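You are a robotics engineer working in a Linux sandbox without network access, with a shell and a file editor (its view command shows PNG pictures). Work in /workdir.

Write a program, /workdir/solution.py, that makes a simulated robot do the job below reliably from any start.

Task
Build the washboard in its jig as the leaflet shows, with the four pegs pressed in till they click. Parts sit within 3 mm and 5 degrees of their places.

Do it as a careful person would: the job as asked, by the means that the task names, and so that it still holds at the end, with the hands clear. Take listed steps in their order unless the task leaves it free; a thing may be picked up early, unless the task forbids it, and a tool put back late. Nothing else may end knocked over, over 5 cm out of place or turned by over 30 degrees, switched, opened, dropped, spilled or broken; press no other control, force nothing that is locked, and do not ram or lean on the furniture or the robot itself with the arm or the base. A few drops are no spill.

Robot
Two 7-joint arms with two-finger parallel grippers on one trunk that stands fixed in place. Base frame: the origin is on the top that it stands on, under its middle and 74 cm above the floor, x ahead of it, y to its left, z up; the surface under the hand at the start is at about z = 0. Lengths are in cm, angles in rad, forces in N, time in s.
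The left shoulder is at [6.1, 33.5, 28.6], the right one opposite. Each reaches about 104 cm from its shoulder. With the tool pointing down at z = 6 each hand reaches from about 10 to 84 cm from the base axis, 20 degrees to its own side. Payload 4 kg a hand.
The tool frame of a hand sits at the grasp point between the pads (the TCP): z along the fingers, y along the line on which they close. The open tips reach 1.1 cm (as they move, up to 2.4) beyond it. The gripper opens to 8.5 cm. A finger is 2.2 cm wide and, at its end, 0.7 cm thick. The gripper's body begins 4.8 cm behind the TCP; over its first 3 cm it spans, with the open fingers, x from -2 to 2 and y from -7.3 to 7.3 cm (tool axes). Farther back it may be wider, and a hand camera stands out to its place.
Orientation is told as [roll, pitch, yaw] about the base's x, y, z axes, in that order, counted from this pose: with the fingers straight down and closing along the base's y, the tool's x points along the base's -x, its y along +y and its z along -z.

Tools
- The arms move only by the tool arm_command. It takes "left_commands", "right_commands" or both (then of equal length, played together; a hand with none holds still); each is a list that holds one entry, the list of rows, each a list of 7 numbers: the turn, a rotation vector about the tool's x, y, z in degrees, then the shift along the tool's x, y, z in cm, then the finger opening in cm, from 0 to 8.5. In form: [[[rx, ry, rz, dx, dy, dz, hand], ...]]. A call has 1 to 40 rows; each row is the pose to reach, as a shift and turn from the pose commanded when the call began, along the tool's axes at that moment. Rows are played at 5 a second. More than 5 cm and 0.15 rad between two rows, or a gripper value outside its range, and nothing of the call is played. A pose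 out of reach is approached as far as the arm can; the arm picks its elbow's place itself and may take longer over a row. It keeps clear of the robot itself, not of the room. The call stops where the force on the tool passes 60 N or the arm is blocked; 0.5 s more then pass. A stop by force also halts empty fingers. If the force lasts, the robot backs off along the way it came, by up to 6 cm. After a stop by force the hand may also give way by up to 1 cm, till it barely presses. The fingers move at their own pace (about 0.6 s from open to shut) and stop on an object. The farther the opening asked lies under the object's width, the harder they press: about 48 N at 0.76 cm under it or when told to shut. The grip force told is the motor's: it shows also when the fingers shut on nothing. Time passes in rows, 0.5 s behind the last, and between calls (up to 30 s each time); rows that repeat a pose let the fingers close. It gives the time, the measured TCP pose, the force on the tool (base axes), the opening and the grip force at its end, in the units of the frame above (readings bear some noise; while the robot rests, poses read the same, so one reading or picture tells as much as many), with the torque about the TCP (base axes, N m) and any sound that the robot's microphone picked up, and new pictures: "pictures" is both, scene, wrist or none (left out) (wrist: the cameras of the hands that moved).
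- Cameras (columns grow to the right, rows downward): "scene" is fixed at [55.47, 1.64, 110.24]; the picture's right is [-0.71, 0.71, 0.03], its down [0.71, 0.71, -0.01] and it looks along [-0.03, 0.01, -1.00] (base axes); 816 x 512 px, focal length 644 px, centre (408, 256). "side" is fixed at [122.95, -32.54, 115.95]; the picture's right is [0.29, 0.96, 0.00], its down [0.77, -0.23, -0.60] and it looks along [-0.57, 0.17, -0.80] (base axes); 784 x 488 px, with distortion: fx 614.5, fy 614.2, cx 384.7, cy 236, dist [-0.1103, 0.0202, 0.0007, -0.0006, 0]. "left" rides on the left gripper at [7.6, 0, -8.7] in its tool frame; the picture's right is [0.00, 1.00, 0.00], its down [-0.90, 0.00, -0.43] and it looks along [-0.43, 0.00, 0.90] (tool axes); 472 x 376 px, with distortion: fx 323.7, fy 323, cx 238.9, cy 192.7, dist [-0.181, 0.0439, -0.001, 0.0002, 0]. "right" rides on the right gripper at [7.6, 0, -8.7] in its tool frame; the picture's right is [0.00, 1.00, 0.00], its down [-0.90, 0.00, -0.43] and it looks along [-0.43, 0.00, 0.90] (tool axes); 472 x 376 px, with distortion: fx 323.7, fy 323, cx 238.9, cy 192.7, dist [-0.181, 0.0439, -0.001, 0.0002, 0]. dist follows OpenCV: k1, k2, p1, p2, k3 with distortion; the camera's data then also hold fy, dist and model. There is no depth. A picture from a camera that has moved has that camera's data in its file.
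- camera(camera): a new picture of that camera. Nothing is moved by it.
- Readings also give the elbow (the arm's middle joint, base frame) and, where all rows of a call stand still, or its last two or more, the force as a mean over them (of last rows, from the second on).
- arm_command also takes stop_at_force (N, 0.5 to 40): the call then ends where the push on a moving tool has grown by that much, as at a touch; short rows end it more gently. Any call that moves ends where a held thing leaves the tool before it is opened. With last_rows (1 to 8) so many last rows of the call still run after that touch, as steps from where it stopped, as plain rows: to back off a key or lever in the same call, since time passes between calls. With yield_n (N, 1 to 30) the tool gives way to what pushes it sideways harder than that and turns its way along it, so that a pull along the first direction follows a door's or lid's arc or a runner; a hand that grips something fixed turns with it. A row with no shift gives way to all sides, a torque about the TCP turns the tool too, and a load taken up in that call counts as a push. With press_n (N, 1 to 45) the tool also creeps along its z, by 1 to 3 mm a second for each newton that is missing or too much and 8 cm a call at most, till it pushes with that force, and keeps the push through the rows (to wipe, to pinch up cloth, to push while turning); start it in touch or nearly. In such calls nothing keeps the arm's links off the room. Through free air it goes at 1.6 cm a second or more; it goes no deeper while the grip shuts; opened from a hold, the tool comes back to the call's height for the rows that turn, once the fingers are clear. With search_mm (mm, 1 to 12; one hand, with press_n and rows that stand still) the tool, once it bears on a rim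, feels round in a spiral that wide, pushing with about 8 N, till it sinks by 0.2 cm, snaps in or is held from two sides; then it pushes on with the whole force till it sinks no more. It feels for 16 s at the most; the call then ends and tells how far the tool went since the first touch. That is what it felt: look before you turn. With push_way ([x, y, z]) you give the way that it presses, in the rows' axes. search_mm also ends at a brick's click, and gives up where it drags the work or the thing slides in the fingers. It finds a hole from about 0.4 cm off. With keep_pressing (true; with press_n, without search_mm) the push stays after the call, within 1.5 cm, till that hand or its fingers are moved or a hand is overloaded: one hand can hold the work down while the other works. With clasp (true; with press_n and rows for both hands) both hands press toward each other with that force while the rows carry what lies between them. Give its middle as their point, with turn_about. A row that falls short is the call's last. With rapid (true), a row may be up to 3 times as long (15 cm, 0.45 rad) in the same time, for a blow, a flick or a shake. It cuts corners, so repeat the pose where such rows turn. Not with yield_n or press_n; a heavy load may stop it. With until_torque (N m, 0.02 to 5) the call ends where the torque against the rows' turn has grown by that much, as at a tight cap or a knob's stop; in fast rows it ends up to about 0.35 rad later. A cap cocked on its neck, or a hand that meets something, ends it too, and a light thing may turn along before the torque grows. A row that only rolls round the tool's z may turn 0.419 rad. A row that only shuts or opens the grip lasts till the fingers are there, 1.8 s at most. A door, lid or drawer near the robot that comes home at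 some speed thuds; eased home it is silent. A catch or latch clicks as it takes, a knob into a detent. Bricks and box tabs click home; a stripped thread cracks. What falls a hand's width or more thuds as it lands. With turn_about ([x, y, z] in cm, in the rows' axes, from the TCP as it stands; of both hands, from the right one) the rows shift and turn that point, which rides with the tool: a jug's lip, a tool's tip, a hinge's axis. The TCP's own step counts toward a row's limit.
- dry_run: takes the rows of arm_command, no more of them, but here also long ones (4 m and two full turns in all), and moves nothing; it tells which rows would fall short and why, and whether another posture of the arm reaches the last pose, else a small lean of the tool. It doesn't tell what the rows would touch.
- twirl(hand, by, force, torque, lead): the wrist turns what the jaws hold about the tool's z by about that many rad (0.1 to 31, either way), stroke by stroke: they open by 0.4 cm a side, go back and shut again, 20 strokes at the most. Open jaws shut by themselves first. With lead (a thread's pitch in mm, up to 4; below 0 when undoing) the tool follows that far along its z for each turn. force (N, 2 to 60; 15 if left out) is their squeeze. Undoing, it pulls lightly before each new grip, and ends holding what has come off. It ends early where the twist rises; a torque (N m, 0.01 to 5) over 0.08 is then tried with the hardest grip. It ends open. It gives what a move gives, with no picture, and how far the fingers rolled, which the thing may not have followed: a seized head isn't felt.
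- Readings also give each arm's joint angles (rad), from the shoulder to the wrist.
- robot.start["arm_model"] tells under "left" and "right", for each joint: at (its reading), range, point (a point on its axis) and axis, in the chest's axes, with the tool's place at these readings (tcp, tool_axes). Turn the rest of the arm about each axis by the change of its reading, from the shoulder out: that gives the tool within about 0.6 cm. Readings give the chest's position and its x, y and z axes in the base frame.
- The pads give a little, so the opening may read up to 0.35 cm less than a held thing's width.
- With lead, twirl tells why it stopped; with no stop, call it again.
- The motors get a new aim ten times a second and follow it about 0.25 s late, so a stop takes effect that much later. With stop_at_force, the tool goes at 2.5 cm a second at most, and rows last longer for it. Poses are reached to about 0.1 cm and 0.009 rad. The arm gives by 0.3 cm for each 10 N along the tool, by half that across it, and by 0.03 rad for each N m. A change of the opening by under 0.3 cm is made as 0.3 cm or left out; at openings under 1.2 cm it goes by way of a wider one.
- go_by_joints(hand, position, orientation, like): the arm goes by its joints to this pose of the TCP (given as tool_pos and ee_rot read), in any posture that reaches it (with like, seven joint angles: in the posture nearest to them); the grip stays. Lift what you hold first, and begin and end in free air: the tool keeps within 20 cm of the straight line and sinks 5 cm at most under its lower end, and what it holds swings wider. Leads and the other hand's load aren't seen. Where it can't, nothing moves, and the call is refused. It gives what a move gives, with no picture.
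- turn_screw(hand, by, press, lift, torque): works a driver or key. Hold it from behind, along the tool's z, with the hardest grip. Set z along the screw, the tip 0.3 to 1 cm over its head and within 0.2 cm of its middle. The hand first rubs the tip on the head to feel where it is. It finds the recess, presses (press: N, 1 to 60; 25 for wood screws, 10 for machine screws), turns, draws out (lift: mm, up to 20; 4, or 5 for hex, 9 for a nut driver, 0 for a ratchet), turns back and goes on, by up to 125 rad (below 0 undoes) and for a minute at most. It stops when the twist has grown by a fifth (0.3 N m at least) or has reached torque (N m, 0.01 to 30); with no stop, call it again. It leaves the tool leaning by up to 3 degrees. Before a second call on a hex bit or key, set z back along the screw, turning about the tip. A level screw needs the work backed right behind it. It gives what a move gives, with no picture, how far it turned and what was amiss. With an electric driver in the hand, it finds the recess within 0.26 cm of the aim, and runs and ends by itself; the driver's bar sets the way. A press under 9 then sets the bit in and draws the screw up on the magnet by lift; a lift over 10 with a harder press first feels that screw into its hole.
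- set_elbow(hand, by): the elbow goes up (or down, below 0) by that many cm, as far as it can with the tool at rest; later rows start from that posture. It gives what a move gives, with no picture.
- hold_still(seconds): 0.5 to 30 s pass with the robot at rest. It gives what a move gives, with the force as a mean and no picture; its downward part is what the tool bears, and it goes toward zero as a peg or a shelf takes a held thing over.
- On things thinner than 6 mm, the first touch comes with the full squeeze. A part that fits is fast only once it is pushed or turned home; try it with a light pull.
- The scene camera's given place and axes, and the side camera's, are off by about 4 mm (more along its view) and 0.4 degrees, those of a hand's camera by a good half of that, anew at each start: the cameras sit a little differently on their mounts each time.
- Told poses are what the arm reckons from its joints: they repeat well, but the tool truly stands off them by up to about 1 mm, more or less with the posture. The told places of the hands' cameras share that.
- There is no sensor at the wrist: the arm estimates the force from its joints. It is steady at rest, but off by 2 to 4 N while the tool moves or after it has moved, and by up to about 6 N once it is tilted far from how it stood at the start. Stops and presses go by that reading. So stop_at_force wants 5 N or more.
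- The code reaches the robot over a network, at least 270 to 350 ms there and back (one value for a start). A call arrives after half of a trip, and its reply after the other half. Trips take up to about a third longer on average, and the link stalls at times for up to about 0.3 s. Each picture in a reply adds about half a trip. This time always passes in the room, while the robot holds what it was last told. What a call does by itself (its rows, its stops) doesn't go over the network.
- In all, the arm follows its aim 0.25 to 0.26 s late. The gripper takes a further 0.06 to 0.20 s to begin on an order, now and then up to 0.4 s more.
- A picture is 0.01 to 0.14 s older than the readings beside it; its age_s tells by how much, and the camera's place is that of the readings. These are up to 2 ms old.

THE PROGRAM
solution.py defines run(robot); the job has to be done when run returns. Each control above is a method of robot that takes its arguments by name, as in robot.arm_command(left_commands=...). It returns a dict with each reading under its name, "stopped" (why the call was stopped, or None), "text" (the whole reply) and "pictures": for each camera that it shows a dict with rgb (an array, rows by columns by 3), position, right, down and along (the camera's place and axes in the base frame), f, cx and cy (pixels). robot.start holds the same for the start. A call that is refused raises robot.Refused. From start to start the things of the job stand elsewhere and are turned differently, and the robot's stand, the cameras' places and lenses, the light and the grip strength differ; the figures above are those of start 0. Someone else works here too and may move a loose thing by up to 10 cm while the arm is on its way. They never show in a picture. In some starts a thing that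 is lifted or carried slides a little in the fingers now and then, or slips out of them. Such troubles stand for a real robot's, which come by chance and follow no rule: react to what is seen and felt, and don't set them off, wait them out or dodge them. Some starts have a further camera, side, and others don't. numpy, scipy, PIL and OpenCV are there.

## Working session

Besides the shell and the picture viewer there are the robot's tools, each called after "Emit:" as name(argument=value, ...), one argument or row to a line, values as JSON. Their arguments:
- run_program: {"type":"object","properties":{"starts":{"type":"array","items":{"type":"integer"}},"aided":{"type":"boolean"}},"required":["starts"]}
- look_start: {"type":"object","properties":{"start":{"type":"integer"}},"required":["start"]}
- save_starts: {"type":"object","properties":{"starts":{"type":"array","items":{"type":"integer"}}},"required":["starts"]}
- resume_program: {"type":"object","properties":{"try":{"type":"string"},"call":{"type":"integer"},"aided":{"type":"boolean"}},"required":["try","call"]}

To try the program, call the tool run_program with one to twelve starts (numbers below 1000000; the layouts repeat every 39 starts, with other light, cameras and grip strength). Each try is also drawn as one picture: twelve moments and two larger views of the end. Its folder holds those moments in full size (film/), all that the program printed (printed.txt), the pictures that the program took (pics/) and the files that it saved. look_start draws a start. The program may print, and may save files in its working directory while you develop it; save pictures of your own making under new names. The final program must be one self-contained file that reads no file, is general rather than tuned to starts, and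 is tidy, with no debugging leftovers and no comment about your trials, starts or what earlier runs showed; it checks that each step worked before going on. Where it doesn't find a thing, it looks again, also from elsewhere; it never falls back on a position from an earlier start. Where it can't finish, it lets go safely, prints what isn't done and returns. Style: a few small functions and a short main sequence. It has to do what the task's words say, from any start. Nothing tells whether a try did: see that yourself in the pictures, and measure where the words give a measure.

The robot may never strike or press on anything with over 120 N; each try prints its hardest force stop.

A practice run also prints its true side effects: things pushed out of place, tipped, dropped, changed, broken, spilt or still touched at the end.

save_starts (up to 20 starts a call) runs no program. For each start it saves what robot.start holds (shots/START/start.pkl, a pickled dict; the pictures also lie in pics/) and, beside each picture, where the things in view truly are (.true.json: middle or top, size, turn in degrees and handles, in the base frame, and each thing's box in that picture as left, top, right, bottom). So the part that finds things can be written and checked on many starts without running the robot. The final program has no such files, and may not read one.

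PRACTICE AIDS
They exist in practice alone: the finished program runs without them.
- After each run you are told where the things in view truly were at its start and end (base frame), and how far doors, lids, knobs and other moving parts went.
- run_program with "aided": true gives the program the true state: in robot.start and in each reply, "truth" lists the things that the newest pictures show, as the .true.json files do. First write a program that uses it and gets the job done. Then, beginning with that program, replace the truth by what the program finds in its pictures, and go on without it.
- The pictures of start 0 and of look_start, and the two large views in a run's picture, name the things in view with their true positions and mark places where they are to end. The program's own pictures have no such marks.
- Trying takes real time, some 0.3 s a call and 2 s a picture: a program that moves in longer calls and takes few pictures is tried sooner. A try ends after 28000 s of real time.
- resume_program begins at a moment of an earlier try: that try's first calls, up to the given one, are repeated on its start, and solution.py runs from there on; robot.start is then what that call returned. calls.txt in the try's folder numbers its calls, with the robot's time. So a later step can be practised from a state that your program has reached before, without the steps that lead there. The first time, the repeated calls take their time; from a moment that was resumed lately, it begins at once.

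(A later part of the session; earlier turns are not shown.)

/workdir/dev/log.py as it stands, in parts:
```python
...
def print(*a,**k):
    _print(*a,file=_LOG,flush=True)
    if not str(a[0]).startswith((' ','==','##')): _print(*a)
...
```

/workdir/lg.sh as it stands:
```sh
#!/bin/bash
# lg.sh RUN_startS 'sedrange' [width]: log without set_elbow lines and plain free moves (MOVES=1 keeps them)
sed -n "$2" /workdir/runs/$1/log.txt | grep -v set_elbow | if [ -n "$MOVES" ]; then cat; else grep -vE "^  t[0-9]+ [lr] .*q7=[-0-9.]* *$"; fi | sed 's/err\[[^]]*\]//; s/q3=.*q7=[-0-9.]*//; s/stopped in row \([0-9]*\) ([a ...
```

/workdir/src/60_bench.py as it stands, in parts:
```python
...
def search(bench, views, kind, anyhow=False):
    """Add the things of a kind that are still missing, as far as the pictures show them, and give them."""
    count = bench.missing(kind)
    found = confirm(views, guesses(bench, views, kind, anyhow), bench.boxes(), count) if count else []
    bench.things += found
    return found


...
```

Emit:
resume_program(
  try="026_start44",
  call=378,
)

```text
start 44: the program ran to its end; ended at 1114 s after 304 calls; force stops 0; side effects: wb leg is still touched; picture: runs/027_start44/film.png
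truly, at the start (base frame, cm): washboard jig middle [41.7, -5.0, 1.0], turned 135.0 degrees; washboard leg middle [57.7, 7.3, 1.8], turned 132.0 degrees; washboard leg middle [52.8, 2.9, 1.8], turned 132.0 degrees; washboard rail middle [74.5, -19.2, 9.4], turned 135.0 degrees; washboard rail middle [69.9, -23.7, 9.4], turned 135.0 degrees; washboard rail middle [65.4, -28.2, 9.4], turned 135.0 degrees; washboard rail middle [60.9, -32.7, 9.4], turned 135.0 degrees; head board middle [23.5, 22.1, 7.3], turned 135.0 degrees; ribbed panel middle [17.7, 16.3, 7.3], turned 135.0 degrees; peg middle [69.6, -14.4, 2.2], turned 135.0 degrees; peg middle [62.6, -14.7, 1.2], turned 165.0 degrees; peg middle [53.1, -30.7, 1.0], turned -67.0 degrees; peg middle [56.1, -27.9, 2.2], turned 135.0 degrees; leg board middle [55.3, 5.1, 0.4], turned 132.0 degrees; rail board middle [65.4, -23.7, 1.5], turned 135.0 degrees; washboard leaflet middle [22.0, -18.6, 13.3], turned 150.0 degrees
truly, at the end (base frame, cm): washboard jig middle [41.7, -4.9, 1.0], turned 135.0 degrees; washboard leg middle [41.6, -4.6, 17.8], turned 135.0 degrees; washboard leg middle [41.7, -4.8, 2.0], turned 135.0 degrees; washboard rail middle [34.3, 2.7, 9.5], turned 135.0 degrees; washboard rail middle [43.8, -6.9, 9.5], turned 135.0 degrees; washboard rail middle [52.4, -15.6, 9.5], turned -45.0 degrees; washboard rail middle [47.3, -10.5, 9.5], turned -45.0 degrees; head board middle [49.9, -13.0, 9.5], turned 135.0 degrees; ribbed panel middle [39.1, -2.0, 9.5], turned -45.0 degrees; peg middle [69.7, -14.4, 2.2], turned 135.0 degrees; peg middle [62.6, -14.7, 1.2], turned 165.0 degrees; peg middle [53.1, -30.7, 1.0], turned -67.0 degrees; peg middle [56.1, -27.9, 2.2], turned 135.0 degrees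; leg board middle [55.3, 5.1, 0.4], turned 132.0 degrees; washboard leaflet middle [22.0, -18.6, 13.3], turned 150.0 degrees; rail board middle [65.4, -23.7, 1.5], turned 135.0 degrees
release False [0.41 0.43 0.45 0.49] released [-0.12 -0.09 -0.06  0.  ]
drop [-0.11 -0.08 -0.06 -0.01]
fast [0.43 0.44 0.44 0.45]
hard False [0.61 0.45 0.34 0.04] pressed [0.59 0.45 0.35 0.09]
release False [0.39 0.42 0.45 0.52] released [-0.09 -0.05 -0.02  0.06]
drop [-0.08 -0.05 -0.03  0.03]
fast [0.44 0.46 0.47 0.5 ]
hard False [0.6  0.45 0.35 0.09] pressed [0.58 0.43 0.33 0.05]
release False [0.58 0.45 0.36 0.13] released [-0.04 -0.02 -0.01  0.01]
drop [-0.02 -0.01  0.    0.02]
fast [-0.01  0.    0.01  0.05]
hard True [-0.07 -0.04 -0.01  0.05]
release True [-0.08 -0.04 -0.02  0.05]
drop [-0.11 -0.09 -0.07 -0.02]
fast [0.43 0.44 0.45 0.46]
hard False [0.39 0.42 0.45 0.52] pressed [0.84 0.62 0.46 0.05]
release False [0.44 0.47 0.49 0.55] released [-0.13 -0.07 -0.04  0.06]
drop [-0.07 -0.05 -0.03  0.01]
fast [-0.04  0.1   0.2   0.47]
hard False [0.6  0.45 0.34 0.05] pressed [0.25 0.23 0.21 0.18]
```

```bash
cd /workdir
L=$(grep -n "#### put_in leg" runs/026_start47/log.txt | head -1 | cut -d: -f1); ./lg.sh 026_start47 "$L,$((L+100))p" 150 | awk '/####/ {if (n++) exit} {print}' | grep -E "jig|settled|LOWER|EASE|sf18|fit#.* leg sup"; echo; L=$(grep -n "LOWER rail to 1.40 False" runs/026_start39/log.txt | head -1 | cut -d: -f1);  ./lg.sh 026_start39 "$((L-22)),$((L+110))p" 150 | grep -vE "press_n|checkpoint|sf(10|30)" | head -70
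```

```text
 fit#2 leg sup 0.85 -> [54.24 7.69 1.81 | 0.2 0.7 128.4] delta [0.00 -0.00 -0.00 | 0.0 0.0 0.0]
 fit#5 jig sup 0.83 -> [41.84 -4.97 0.01 | -0.0 0.0 134.9] delta [-0.00 -0.01 -0.00 | 0.0 -0.0 -0.0]
 settled miss [ 0.01 -0.02 0.08 0.03 -0.01 -0.1 ] feet [ 52.44 -15.62 2.55 31.28 5.65 2.37]
 LOWER leg to 0.70 True heights [0.73 0.5 ]
 t156 l n3 [41.84 -5.02 4.02 | lean -0.7 -0.5 yaw 134.8] F[-3.2, 4.4, 13.7] gap 3.20/45 {sf18} 
 LOWER leg to 0.00 False heights [0.68 0.13]
 EASE leg False heights [0.68 0.12]
 settled miss [ 0.03 -0.01 0.05 0.02 -0.02 -0.03] feet [ 52.45 -15.61 2.52 31.27 5.63 2.44]
 LOWER leg to 0.70 True heights [0.72 0.39]
 t180 l n3 [41.88 -5.04 4.03 | lean -0.0 -0.2 yaw 134.9] F[-1.6, 3.7, 11.4] gap 3.20/45 {sf18} 
 LOWER leg to 0.00 False heights [0.73 0.14]
 EASE leg False heights [0.69 0.16]
 fit#14 jig sup 0.75 -> [41.84 -4.97 0.01 | -0.0 0.0 134.8] delta [-0.00 -0.00 -0.00 | 0.0 0.0 -0.1]
 settled miss [ 0.01 -0.02 0.09 -0.01 -0.04 0.1 ] feet [ 52.43 -15.64 2.56 31.26 5.63 2.56]
 LOWER leg to 0.70 True heights [0.72 0.45]
 t209 l n3 [41.92 -5.12 4.01 | lean 0.6 0.4 yaw 134.9] F[-4.1, 4.0, 14.1] gap 3.20/45 {sf18} 
 LOWER leg to 0.00 False heights [0.69 0.16]
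 EASE leg False heights [0.67 0.18]
 settled miss [ 0.02 0.03 -0.06 0. 0.01 0.02] feet [ 52.37 -15.66 2.4 31.35 5.75 2.48]
 LOWER leg to 0.70 True heights [0.4 0.62]
 t231 l n3 [41.93 -5.07 3.55 | lean 1.5 1.7 yaw 134.8] F[-3.2, -0.6, 5.4] gap 3.20/46 {sf18} 
 LOWER leg to 0.00 True heights [-0.04 0.08]
 fit#22 leg sup 0.67 -> [41.96 -4.96 2.04 | -0.2 0.1 135.0] delta [-0.07 -0.09 0.02 | 0.0 0.2 0.2]

 fit#23 rail INHAND sup 0.90 -> [60.67 -32.76 9.37 | -0.3 -0.7 134.6] delta [0.00 -0.01 0.00 | -0.5 0.0 0.0]
 fit#24 rail INHAND sup 0.94 -> [60.71 -32.78 13.38 | -0.4 -0.6 134.6] delta [-0.05 0.01 0.03 | 0.0 0.1 -0.0]
 fit#25 leg sup 0.90 -> [41.72 -5.01 2.00 | 0.0 -0.0 134.9] delta [-0.04 0.00 -0.00 | 0.0 -0.0 0.1]
 fit#26 rail INHAND sup 0.70 -> [50.25 -7.87 16.41 | 0.1 -0.3 -45.1] delta [-0.04 0.00 0.04 | 0.1 -0.2 -0.0]
 fit#27 rail INHAND sup 0.70 -> [47.32 -10.67 13.81 | 2.2 5.7 -45.0] delta [0.22 -0.01 -0.09 | -0.1 6.2 0.1]
 settled miss [-0. 0.03 -0. -0. 0.03 -0. ] feet [ 47.36 -10.64 3.24 47.36 -10.64 3.24]
 t302 r n9 [47.17 -10.41 16.49 | lean -4.2 -4.5 yaw -45.4] F[0.2, -1.1, 0.9] gap 2.40/41 {sf8} TOUCH 8
 fit#28 rail INHAND sup 0.68 -> [47.45 -10.76 11.38 | -0.4 -0.3 -45.3] delta [0.04 -0.00 0.00 | 0.1 -0.5 0.0]
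 LOWER rail to 1.40 False heights [1.9]
 settled miss [ 0. 0.02 -0.03 0. 0.02 -0.03] feet [ 47.36 -10.65 3.21 47.36 -10.65 3.21]
 t310 r n9 [47.12 -10.37 16.48 | lean -3.7 -4.1 yaw -45.0] F[0.1, -0.6, 0.8] gap 2.40/41 {sf8} TOUCH 9
 fit#29 rail INHAND sup 0.77 -> [47.46 -10.73 11.13 | 0.7 1.7 -44.8] delta [0.16 0.01 -0.25 | 0.1 1.7 0.0]
 LOWER rail to 1.40 True heights [1.63]
 t312 r n6 [47.08 -10.37 16.47 | lean -3.6 -4.2 yaw -45.0] F[0.3, 0.3, 0.6] gap 2.40/40 {sf18} TOUCH 5
 fit#30 rail INHAND sup 0.71 -> [47.19 -10.56 11.12 | -0.4 -0.8 -44.8] delta [-0.42 -0.02 -0.00 | -0.2 -2.7 -0.0]
 LOWER rail to 0.00 False heights [1.63]
 fit#31 rail INHAND sup 0.52 -> [47.29 -10.48 11.12 | -0.7 -0.8 -44.8] delta [-0.02 -0.00 0.01 | -0.1 -0.0 0.0]
 EASE rail False heights [1.66]
 fit#32 leg sup 0.88 -> [41.71 -5.02 2.00 | 0.0 -0.0 135.0] delta [-0.00 0.02 0.00 | -0.0 0.0 0.1]
 fit#33 rail INHAND sup 0.67 -> [50.40 -8.07 16.71 | -1.8 -4.6 -45.4] delta [-0.03 0.02 0.32 | 0.2 -4.8 -0.2]
 fit#34 rail INHAND sup 0.66 -> [47.48 -10.71 13.87 | -0.0 -0.4 -45.0] delta [0.00 0.00 -0.00 | 0.1 -0.0 -0.0]
 settled miss [ 0.02 -0.02 -0. 0.02 -0.02 -0. ] feet [ 47.39 -10.69 3.25 47.39 -10.69 3.25]
 t336 r n9 [47.41 -10.79 15.81 | lean 0.5 -0.3 yaw -44.5] F[1.2, 0.0, 1.7] gap 2.40/40 {sf8} 
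 fit#35 rail INHAND sup 0.63 -> [47.38 -10.74 10.76 | 0.2 -0.1 -44.6] delta [-0.00 -0.00 -0.00 | 0.0 0.0 -0.0]
 LOWER rail to 1.40 True heights [1.29]
 t339 r n5 [47.47 -10.74 14.61 | lean 0.4 -0.3 yaw -44.5] F[-0.1, -0.8, 5.4] gap 2.40/41 {sf18} 
 fit#36 rail INHAND sup 0.63 -> [47.46 -10.71 9.81 | 1.2 2.7 -44.6] delta [0.16 0.00 0.25 | -0.0 2.9 0.0]
 LOWER rail to 0.00 False heights [0.35]
 fit#37 rail INHAND sup 0.74 -> [47.52 -10.69 9.78 | 0.9 2.8 -44.5] delta [0.01 0.01 -0.02 | -0.2 -0.0 0.0]
 EASE rail False heights [0.33]
 settled miss [ 0. -0.01 0.03 0. -0.01 0.03] feet [ 47.27 -10.71 3.28 47.27 -10.71 3.28]
 t355 r n9 [47.17 -10.57 16.46 | lean -1.8 -2.2 yaw -45.0] F[0.9, -0.5, -0.5] gap 2.40/41 {sf8} TOUCH 6
 fit#38 rail INHAND sup 0.79 -> [47.26 -10.64 11.31 | -0.2 -0.9 -45.0] delta [-0.13 -0.01 -0.36 | 0.4 -0.9 0.0]
 LOWER rail to 1.40 False heights [1.82]
 settled miss [ 0.03 -0.01 0.01 0.03 -0.01 0.01] feet [ 47.37 -10.78 3.26 47.37 -10.78 3.26]
 t367 r n9 [47.36 -10.77 16.48 | lean -1.5 -1.5 yaw -44.8] F[0.8, 0.8, 0.8] gap 2.40/41 {sf8} TOUCH 9
 fit#39 rail INHAND sup 0.72 -> [47.42 -10.86 11.33 | -0.5 -0.7 -44.8] delta [0.02 -0.00 0.02 | -0.0 -0.6 0.0]
 LOWER rail to 1.40 False heights [1.86]
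 settled miss [ 0.02 -0.01 0.03 0.02 -0.01 0.03] feet [ 47.46 -10.75 3.28 47.46 -10.75 3.28]
 t380 r n9 [47.41 -10.81 16.48 | lean -0.8 -1.2 yaw -45.0] F[1.9, -0.5, 1.5] gap 2.40/40 {sf8} TOUCH 8
 fit#40 rail INHAND sup 0.82 -> [47.44 -10.82 11.29 | 0.4 0.3 -44.9] delta [0.01 0.00 -0.05 | 0.1 0.5 0.0]
 LOWER rail to 1.40 False heights [1.81]
 settled miss [-0.03 -0.04 0.04 -0.03 -0.04 0.04] feet [ 47.43 -10.69 3.29 47.43 -10.69 3.29]
 t394 r n9 [47.59 -10.64 16.49 | lean -1.2 -1.1 yaw -44.8] F[-0.4, -0.2, 1.2] gap 2.40/41 {sf8} TOUCH 9
 fit#41 rail INHAND sup 0.84 -> [47.63 -10.72 11.34 | -0.4 -0.3 -44.8] delta [0.01 -0.00 0.03 | 0.0 -0.6 0.0]
 LOWER rail to 1.40 False heights [1.86]
 settled miss [-0. -0.01 -0.01 -0. -0.01 -0.01] feet [ 47.39 -10.59 3.23 47.39 -10.59 3.23]
 t404 r n9 [47.27 -10.57 15.95 | lean -0.9 -1.0 yaw -44.9] F[2.6, -1.3, 1.7] gap 2.40/41 {sf8} 
 fit#42 rail INHAND sup 0.53 -> [47.33 -10.65 10.91 | -0.6 -1.3 -44.8] delta [-0.05 0.01 0.10 | -0.1 -1.1 -0.0]
 LOWER rail to 1.40 True heights [1.42]
 t407 r n6 [47.32 -10.57 14.64 | lean -0.9 -1.0 yaw -44.9] F[1.5, -0.2, 5.5] gap 2.40/40 {sf18} 
 fit#43 rail INHAND sup 0.50 -> [47.35 -10.65 9.60 | -0.6 -1.2 -44.9] delta [-0.02 0.00 0.02 | 0.0 -0.1 -0.0]
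 LOWER rail to 0.00 True heights [0.13]
 fit#44 rail sup 0.79 -> [47.43 -10.75 9.57 | 0.2 -0.0 135.2] delta [-0.10 0.01 0.07 | 0.0 -0.1 0.2]
#### put_in rail
 fit#45 rail BEST sup 0.87 -> [69.97 -23.78 9.40 | 0.0 0.2 -44.9] delta [0.09 0.02 -0.00 | -0.1 0.3 -0.3]
 PICK rail right slant 0 w3.6 [69.97 -23.78 9.40 | 0.0 0.2 -44.9] [69.99 -23.78 14.53 | lean 0.1 0.1 yaw -44.9]
 fit#46 rail sup 0.91 -> [69.97 -23.77 9.40 | 0.0 0.2 -45.0] delta [-0.01 0.01 -0.00 | -0.0 0.0 -0.1]
 fit#47 rail INHAND sup 0.74 -> [70.01 -23.78 9.40 | 0.0 0.1 -45.0] delta [-0.02 0.00 0.00 | 0.1 0.0 0.0]
 fit#48 rail INHAND sup 0.60 -> [69.97 -23.79 13.43 | -0.1 -0.0 -45.0] delta [-0.05 -0.00 0.06 | -0.1 -0.2 -0.0]
 fit#49 leg sup 0.87 -> [41.81 -5.08 2.00 | 0.0 -0.0 135.1] delta [-0.12 -0.03 0.00 | 0.0 0.0 0.0]
 fit#50 rail INHAND sup 0.59 -> [41.01 -10.00 16.38 | 0.1 0.1 -45.0] delta [-0.01 0.00 0.01 | 0.0 -0.0 -0.0]
```

```bash
cd /workdir; cat > t_inhand.py <<'E'
import re,glob,sys
for d in sorted(sum([glob.glob(f'runs/{r}_start*') for r in sys.argv[1:]],[])):
    try: L=open(d+'/log.txt').read().split('\n')
    except: continue
    touched=False;n=0;out=[];tot=0
    for l in L:
        if 'PICK' in l: n=0;bad=0
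        if 'force on the tool changed' in l or 'press_n' in l: touched=True
        m=re.search(r'fit#(\d+) (.*?) INHAND.*sup ([\d.]+) .*delta \[(\S+) (\S+) (\S+) \| (\S+) (\S+) (\S+)\]',l)
        if m:
            n+=1;tot+=1;x,z,sw=float(m[4]),float(m[6]),float(m[8])
            if (abs(sw)>1.5 or abs(z)>.3 or abs(x)>.3) and not touched and n<9: out.append('#%s %s n%d s%s x%.1f z%.1f sw%.0f'%(m[1],m[2][:4],n,m[3],x,z,sw))
            if 'LOWER' in l or 1: touched=False
    print(d[5:],tot,'; '.join(out)[:700])
E
python3 t_inhand.py 026 022 025 021 020 019
```

```text
021_start0 3 
021_start11 4 
021_start12 3 
021_start17 3 
021_start22 3 
021_start5 3 
021_start6 3 
021_start7 3 
022_start0 82 
022_start11 143 
022_start12 70 
022_start17 48 
022_start22 26 #76 rail n2 s0.80 x0.1 z3.8 sw-0
022_start5 69 #68 ribb n3 s0.92 x0.0 z0.4 sw-0
022_start6 64 #82 ribb n3 s0.97 x-0.0 z0.6 sw0
022_start7 33 
025_start0 12 
025_start11 10 
025_start13 10 
025_start17 12 
025_start22 12 
025_start5 12 #12 rail n2 s0.88 x-0.2 z-0.9 sw0
026_start39 84 #27 rail n4 s0.70 x0.2 z-0.1 sw6
026_start40 95 #34 rail n2 s0.91 x-0.3 z-2.5 sw-1
026_start44 153 #77 head n6 s0.35 x-0.6 z0.9 sw19
026_start46 86 #24 rail n2 s0.67 x0.1 z-2.4 sw-2; #74 head n4 s0.73 x0.1 z-0.1 sw2; #100 leg n3 s0.85 x-0.1 z-0.1 sw10
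026_start47 101 
026_start50 80 #17 rail n3 s0.91 x-0.0 z-0.5 sw0; #30 rail n6 s0.67 x0.1 z0.5 sw1; #59 head n3 s1.00 x-0.0 z-0.4 sw-0; #83 leg n3 s0.86 x-0.0 z-0.4 sw0; #84 leg n4 s0.99 x0.0 z-0.3 sw0
026_start51 105 #70 head n2 s1.00 x-0.1 z-0.8 sw-0; #76 head n6 s1.00 x-0.3 z0.3 sw5; #153 head n4 s1.00 x0.3 z-0.7 sw1; #155 head n6 s0.99 x-0.8 z0.9 sw11; #157 head n8 s0.93 x0.2 z-0.2 sw-6
026_start56 32 #46 rail n3 s0.92 x0.0 z-0.3 sw0
026_start59 81 #24 rail n2 s0.85 x-0.0 z-2.0 sw-1; #87 rail n1 s0.62 x-0.3 z0.2 sw-12; #88 rail n2 s0.30 x0.2 z-0.0 sw10; #89 rail n3 s0.30 x0.2 z-0.0 sw10; #90 rail n4 s0.29 x0.2 z-0.1 sw10; #168 rail n2 s0.40 x0.1 z0.4 sw1
026_start70 0 
```

```bash
cd /workdir; ls; wc -l src/*; cat src/00* src/10_geometry.py src/20_shapes.py
```

```text
__pycache__
ba1.py
build.sh
dev
kin.py
lg.sh
lib0.py
mont.py
offline.py
padfit.py
pics
resume.sh
runs
shots
showfit.py
smoke.py
solution.py
src
src_old1
src_old2
start0
t_board.py
t_ck.py
t_fall.py
t_fallviews.py
t_find.py
t_inhand.py
t_leaf.py
t_pads.py
t_peg.py
t_peg2.py
t_peg3.py
t_peg4.py
t_peg5.py
t_pegcol.py
t_pegplan.py
t_pegshape.py
t_pegtint.py
t_pegviews.py
t_probe.py
t_scan.py
t_spots.py
t_stock.py
t_survey.py
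tr.py
v
vis0.py
  145 src/10_geometry.py
  195 src/20_shapes.py
  182 src/30_camera.py
  231 src/40_arm.py
  182 src/50_find.py
  215 src/60_bench.py
  344 src/70_work.py
   46 src/80_pegs.py
  128 src/90_main.py
 1668 total
"""Builds the washboard in its jig: leg, four rails, two boards, second leg, four pegs.

Lengths are in cm and angles in rad. A pose is a 4 x 4 matrix in the base frame, unless it is
said to be in another. Parts are found in the pictures of the hand cameras, and measured by laying
the edges of their known shapes on those in the picture: before the grasp, in the hand, and in place.
"""
from collections import namedtuple
from itertools import product

import cv2
import numpy as np
from numpy.linalg import inv, norm
from scipy.spatial.transform import Rotation

# ---------------------------------------------------------------- sizes of the kit

JIG_TOP = 1.0                        # the floor of the jig; its x runs from HEAD to FEET
MORTISES = (-15.2, -8.0, -3.0, 10.5)  # along a leg, from its middle
RAIL_BODY, RAIL_END = 6.5, 8.4       # from a rail's middle to its shoulders and to its ends
BOARD_HALF_HEIGHT = 6.45
PEG_HEAD, PEG_SHANK, PEG_HALF = 0.95, 0.28, 1.2   # two radii, and the length of head and of shank
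TRAY_TOP = 0.8                       # the parts are laid out on trays
HOLDERS = (-9.6, -3.2, 3.2, 9.6)     # along the rail tray, from its middle
RIB = 0.87                           # from one rib of the panel to the next
BOARDS = ("head board", "ribbed panel")
UP = np.array([0.0, 0.0, 1.0])


class Stuck(Exception):
    """A step did not work out; astray is a thing that has to be looked for anew."""

    def __init__(self, why, astray=None):
        super().__init__(why)
        self.astray = astray


# ---------------------------------------------------------------- poses


def frame(position=(0, 0, 0), axes=np.eye(3)):
    pose = np.eye(4)
    pose[:3, :3], pose[:3, 3] = axes, position
    return pose


def shift(x=0.0, y=0.0, z=0.0):
    return frame((x, y, z))


def turn(x=0.0, y=0.0, z=0.0):
    return frame(axes=Rotation.from_rotvec([x, y, z]).as_matrix())


def twist(six):
    return shift(*six[:3]) @ turn(*six[3:])


def untwist(pose):
    return np.r_[pose[:3, 3], Rotation.from_matrix(pose[:3, :3]).as_rotvec()]


def level(x, y, z, yaw):
    return shift(x, y, z) @ turn(z=yaw)


def heading(pose):
    return np.arctan2(pose[1, 0], pose[0, 0])


def apply(pose, points):
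    return np.asarray(points) @ pose[:3, :3].T + pose[:3, 3]


def distance(a, b):
    return norm(a[:3, 3] - b[:3, 3])


def angle_between(a, b):
    return norm(untwist(inv(a) @ b)[3:])


def wrap(angle):
    return (angle + np.pi) % (2 * np.pi) - np.pi


def swing(start, end):
    """The rotation vector of the least turn that takes one direction to another."""
    axis = np.cross(start, end)
    if norm(axis) < 1e-9:
        return np.array([np.pi * (start @ end < 0), 0, 0])
    return axis / norm(axis) * np.arctan2(norm(axis), start @ end)


def line(start, end, step, turn_step=0.12):
    """Evenly spaced poses after start, up to end."""
    change = untwist(inv(start) @ end)
    count = int(max(1, np.ceil(norm(change[:3]) / step), np.ceil(norm(change[3:]) / turn_step)))
    return [start @ twist(change * k / count) for k in range(1, count + 1)]


def box(middle, half):
    return frame(middle), np.array(half, float)


def placed(pose, boxes):
    return [(pose @ place, half) for place, half in boxes]


def box_points(boxes, spacing=1.5):
    """Points that fill the boxes."""
    grids = [apply(place, list(product(*(np.linspace(-size, size, int(2 * size / spacing) + 2) for size in half))))
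             for place, half in boxes]
    return np.concatenate([np.zeros((0, 3)), *grids])


def beyond(points, place, half):
    """How far each point is from a box; below 0 inside it."""
    x, y, z = np.moveaxis(np.abs((points - place[:3, 3]) @ place[:3, :3]) - half, -1, 0)
    outside = np.sqrt(np.maximum(x, 0) ** 2 + np.maximum(y, 0) ** 2 + np.maximum(z, 0) ** 2)
    return outside + np.minimum(np.maximum(np.maximum(x, y), z), 0)


def gaps(centres, radii, boxes, enough=2.0):
    """For each row of balls: how near it comes to the boxes, up to a gap that is enough."""
    nearest, middles = np.full(len(centres), enough), centres.mean(1)
    sizes = (norm(centres - middles[:, None], axis=2) + radii).max(1)
    for one in boxes:
        near = beyond(middles, *one) < sizes + nearest
        if near.any():
            nearest[near] = np.minimum(nearest[near], (beyond(centres[near], *one) - radii).min(1))
    return nearest


def hidden(eye, points, boxes):
    """Which points have a box between them and the eye."""
    blocked = np.zeros(len(points), bool)
    for place, half in boxes:
        start = (eye - place[:3, 3]) @ place[:3, :3]
        rays = (points - eye) @ place[:3, :3] + 1e-12
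        near, far = (0.01 - half - start) / rays, (half - 0.01 - start) / rays
        enter, leave = np.minimum(near, far).max(1), np.maximum(near, far).min(1)
        blocked |= (enter < leave) & (enter < 1) & (leave > 0)
    return blocked


# ---------------------------------------------------------------- shapes


class Shape:
    """Boxes that stand for a thing, and points on its edges, each with the edge's direction and darker side."""

    def __init__(self, *boxes):
        self.boxes = list(boxes)
        self.edges = np.zeros((0, 3, 3))

    def add(self, points, along, darker=(0, 0, 0)):
        self.edges = np.r_[self.edges, np.stack(np.broadcast_arrays(points, along, darker), axis=1)]

    def line(self, start, end, count, darker=(0, 0, 0)):
        along = np.subtract(end, start)
        self.add(np.linspace(start, end, count + 2)[1:-1], along / norm(along), darker)

    def rectangle(self, middle, half_x, half_y, counts, dark_inside=0):
        x, y, z = middle
        for side in (-1, 1):
            dark = -side * dark_inside
            self.line((x - half_x, y + side * half_y, z), (x + half_x, y + side * half_y, z), counts[0], (0, dark, 0))
            self.line((x + side * half_x, y - half_y, z), (x + side * half_x, y + half_y, z), counts[1], (dark, 0, 0))

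    def circle(self, z, radius, count, dark_inside=0):
        angles = np.linspace(0, 2 * np.pi, count, endpoint=False)
        outward = np.c_[np.cos(angles), np.sin(angles), np.zeros(count)]
        self.add(radius * outward + z * UP, np.cross(UP, outward), -dark_inside * outward)

    def seen_from(self, eye):
        return self.edges


class Plate(Shape):
    """A plate on the table, known by its outline."""

    def __init__(self, half_x, half_y, top, dark, *boxes):
        super().__init__(box((0, 0, top / 2), (half_x, half_y, top / 2)), *boxes)
        self.dark = dark
        self.rectangle((0, 0, top), half_x, half_y, (int(2.5 * half_x) + 5, int(2.5 * half_y) + 5), dark_inside=1)

    def seen_from(self, eye):
        edges = self.edges.copy()
        edges[np.sum((eye - edges[:, 0]) * edges[:, 2], axis=1) < 0, 0, 2] = 0
        edges[:, 2] *= self.dark
        return edges


class Board(Shape):
    """Upright, with its faces toward y; known by its outline and, if it has ribs, by their ends."""

    def __init__(self, half_width, bevel, ribs=0):
        super().__init__(box((0, 0, 0), (half_width - 0.1, 0.1, BOARD_HALF_HEIGHT - 0.1)))
        self.core, self.bevel, self.ribs = np.array([half_width, 0.3, BOARD_HALF_HEIGHT]) - bevel, bevel, ribs
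        rate = np.pi * ribs / half_width
        for x, side in product(np.linspace(-half_width, half_width, 4 * ribs + 1)[1:-1], (-1, 1)):
            along = np.array([1, -side * 0.09 * rate * np.sin(rate * x), 0])
            self.add([(x, side * (0.21 + 0.09 * np.cos(rate * x)), BOARD_HALF_HEIGHT)], along / norm(along))

    def seen_from(self, eye):
        shape = Shape()
        for axis, signs in product(range(3), product((-1, 1), repeat=2)):
            out, along = np.insert(signs, axis, 0), np.eye(3)[axis]
            middle = out * self.core
            faces = np.sum(out * (eye - middle) > 0)
            normal = np.cross(along, eye - middle) if faces == 1 else out
            middle = middle + self.bevel * normal / norm(normal) * np.sign(normal @ out)
            if (faces == 1 or (faces == 2 and axis == 1)) and (axis > 0 or (out[2] > 0 and not self.ribs)):
                shape.line(middle - along * self.core, middle + along * self.core, 6 if axis == 1 else 16)
        return np.r_[self.edges, shape.edges]


class Peg(Shape):
    """Head up, with its neck at the origin; known by its outline."""

    radii, heights = (0.1, PEG_SHANK, PEG_SHANK, 0.94, 0.92, 0.82, 0.5), (-1.22, -1.1, -0.01, 0, 0.8, 1.02, 1.1)

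    def __init__(self):
        heads = [(turn(z=yaw) @ shift(z=PEG_HALF / 2), np.array([0.88, 0.37, PEG_HALF / 2]))
                 for yaw in np.arange(4) * np.pi / 4]
        super().__init__(*heads, box((0, 0, -PEG_HALF / 2), (PEG_SHANK, PEG_SHANK, PEG_HALF / 2)))
        for k in (0, 1, 3, 4, 5, 6):
            self.circle(self.heights[k], self.radii[k], int(8 + 32 * self.radii[k]))

    def seen_from(self, eye):
        sides = Shape()
        for k, side in product((1, 3), (-1, 1)):
            angle = np.arctan2(eye[1], eye[0]) + side * np.arccos(min(1, self.radii[k] / norm(eye[:2])))
            sides.line(*(apply(turn(z=angle), (self.radii[j], 0, self.heights[j])) for j in (k, k + 1)), 7)
        edges = np.r_[self.edges, sides.edges]
        points = edges[:, 0]
        edges[:, 2] = np.where(points[:, 2:] < 0, -0.5, 0.4) * PEG_HALF * UP - points
        rays = points + np.linspace(-2, 2, 61)[:, None, None] * (eye - points) / norm(eye - points, axis=1, keepdims=True)
        radius = np.min([np.interp(rays[..., 2] + dz, self.heights, self.radii, 0, 0) for dz in (-0.015, 0.015)], axis=0)
        return edges[~(norm(rays[..., :2], axis=-1) < radius - 0.015).any(0)]


def jig_shape():
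    stops = [box((x, y, 1.5), (1.5, 0.4, 0.5)) for x in (-11.6, 13.5) for y in (-2.15, 2.15)]
    ends = [box((x, 0, 1.5), (0.4, 1.5, 0.5)) for x in (-17.55, 17.55)]
    return Plate(19, 4, JIG_TOP, True, *stops, *ends)


def leg_shape():
    cuts = np.reshape([-17, *np.add.outer(MORTISES, (-0.675, 0.675)).ravel(), 17], (-1, 2))
    shape = Shape(*(box((0, y, 0), (17, 0.41, 1)) for y in (-1.19, 1.19)),
                  *(box(((a + b) / 2, 0, 0), ((b - a) / 2, 1, 1)) for a, b in cuts))
    shape.rectangle((0, 0, 1), 17, 1.6, (44, 5))
    for x in MORTISES:
        shape.rectangle((x, 0, 1), 0.675, 0.775, (5, 5), dark_inside=1)
    return shape


def rail_shape():
    """Upright, with its grooves facing along x."""
    side, lip, tenon_x, tenon_y = 1.185, 0.38, 0.6, 0.7
    cheeks = [box((0, k * (side + lip) / 2, 0), (side, (side - lip) / 2, RAIL_BODY)) for k in (-1, 1)]
    shape = Shape(box((0, 0, 0), (tenon_x, tenon_y, RAIL_END - 0.05)), *cheeks)
    for i, j in product((-1, 1), repeat=2):
        shape.line((i * side, j * side, -RAIL_BODY), (i * side, j * side, RAIL_BODY), 14)
        shape.line((i * side, j * lip, -RAIL_BODY), (i * side, j * lip, RAIL_BODY), 14, darker=(0, -j, 0))
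        shape.line((-side, i * side, j * RAIL_BODY), (side, i * side, j * RAIL_BODY), 6)
        for k in (-1, 1):
            shape.line((i * side, j * lip, k * RAIL_BODY), (i * side, j * side, k * RAIL_BODY), 3)
            shape.line((i * tenon_x, j * tenon_y, k * RAIL_BODY), (i * tenon_x, j * tenon_y, k * RAIL_END), 3)
    for k in (-1, 1):
        shape.circle(k * RAIL_END, 0.295, 16, dark_inside=1)
    return shape


def hole_shape():
    """The hole in the end of a tenon."""
    shape = Shape()
    shape.circle(0, 0.295, 24, dark_inside=1)
    return shape


def rail_tray_shape():
    holders = [box((x, y, top / 2), (half, half, top / 2))
               for x, half, top in ((-3.2, 1.6, 2.9), (3.6, 1.2, 2.2)) for y in HOLDERS]
    return Plate(6.5, 12, TRAY_TOP, False, *holders)


def panel_tray_shape():
    return Plate(7.5, 8.5, TRAY_TOP, False, *(box((x, 0, 1.6), (1.15, half, 1.6)) for x, half in ((-4.1, 4.9), (4.1, 2.35))))


def leaflet_shape():
    """A sheet that leans toward y over its base plate."""
    sheet = shift(0, -2.9, 13.3) @ turn(x=-0.47), np.array([21.5, 0.8, 15.0])
    return Plate(21, 9.65, 0.3, False, sheet, box((0, 3, 9), (14, 5.5, 9)))


def pad_shape():
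    """The pads of the open fingers, in the tool's frame."""
    shape = Shape()
    for k in (-1, 1):
        shape.line((1.125, k * 4.39, -2.5), (1.125, k * 4.39, 0.6), 12, darker=(0, -k, 0))
        shape.line((1.125, k * 4.9, -2.5), (1.125, k * 4.9, -0.2), 10, darker=(0, k, 0))
        shape.line((1.125, k * 4.4, -2.74), (1.125, k * 4.9, -2.74), 4)
        shape.line((-1.125, k * 4.275, -2.5), (-1.125, k * 4.275, 0.6), 12, darker=(0, k, 0))
        shape.line((-0.7, k * 4.275, 1.06), (0.6, k * 4.275, 1.06), 6, darker=(0, 0, -1))
    return shape


PADS = pad_shape()
SHAPES = {"jig": jig_shape(), "leg": leg_shape(), "rail": rail_shape(), "peg": Peg(), "hole": hole_shape(),
          "head board": Board(2.95, 0.14), "ribbed panel": Board(6.1, 0.02, ribs=14),
          "rail tray": rail_tray_shape(), "panel tray": panel_tray_shape(),
          "leg tray": Plate(18.5, 6, TRAY_TOP, False), "leaflet": leaflet_shape()}
FLAT = (0.5, 0.5, 0.01, 0.0003, 0.0003, 0.06)   # how far a thing may be from where it was seen, along and about its axes
ANYHOW = (0.5, 0.5, 0.5, 0.1, 0.1, 0.1)
SPREADS = {"leg": (0.5, 0.5, 0.2, 0.1, 0.01, 0.06), "rail": (0.5, 0.5, 0.01, 0.01, 0.01, 0.2),
           **dict.fromkeys(BOARDS, (0.5, 0.5, 0.01, 0.03, 0.0003, 0.1))}


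class Thing:
    """Something on the table, where it was last seen."""

    def __init__(self, kind, pose, fallen=False):
        self.kind, self.pose = kind, pose
        self.shape = SHAPES[kind]
        self.fallen = fallen    # whether it may lie anyhow, not as the kit is laid out
        self.source = pose      # where it was last picked up
        self.built = False      # whether it is in its place in the washboard
        self.pressed = False    # of a peg: whether it is home

    @property
    def spread(self):
        return np.array(FLAT if self.built else ANYHOW if self.fallen else SPREADS.get(self.kind, FLAT))

    def boxes(self):
        return placed(self.pose, self.shape.boxes)

cat: 'src/00*': No such file or directory
```

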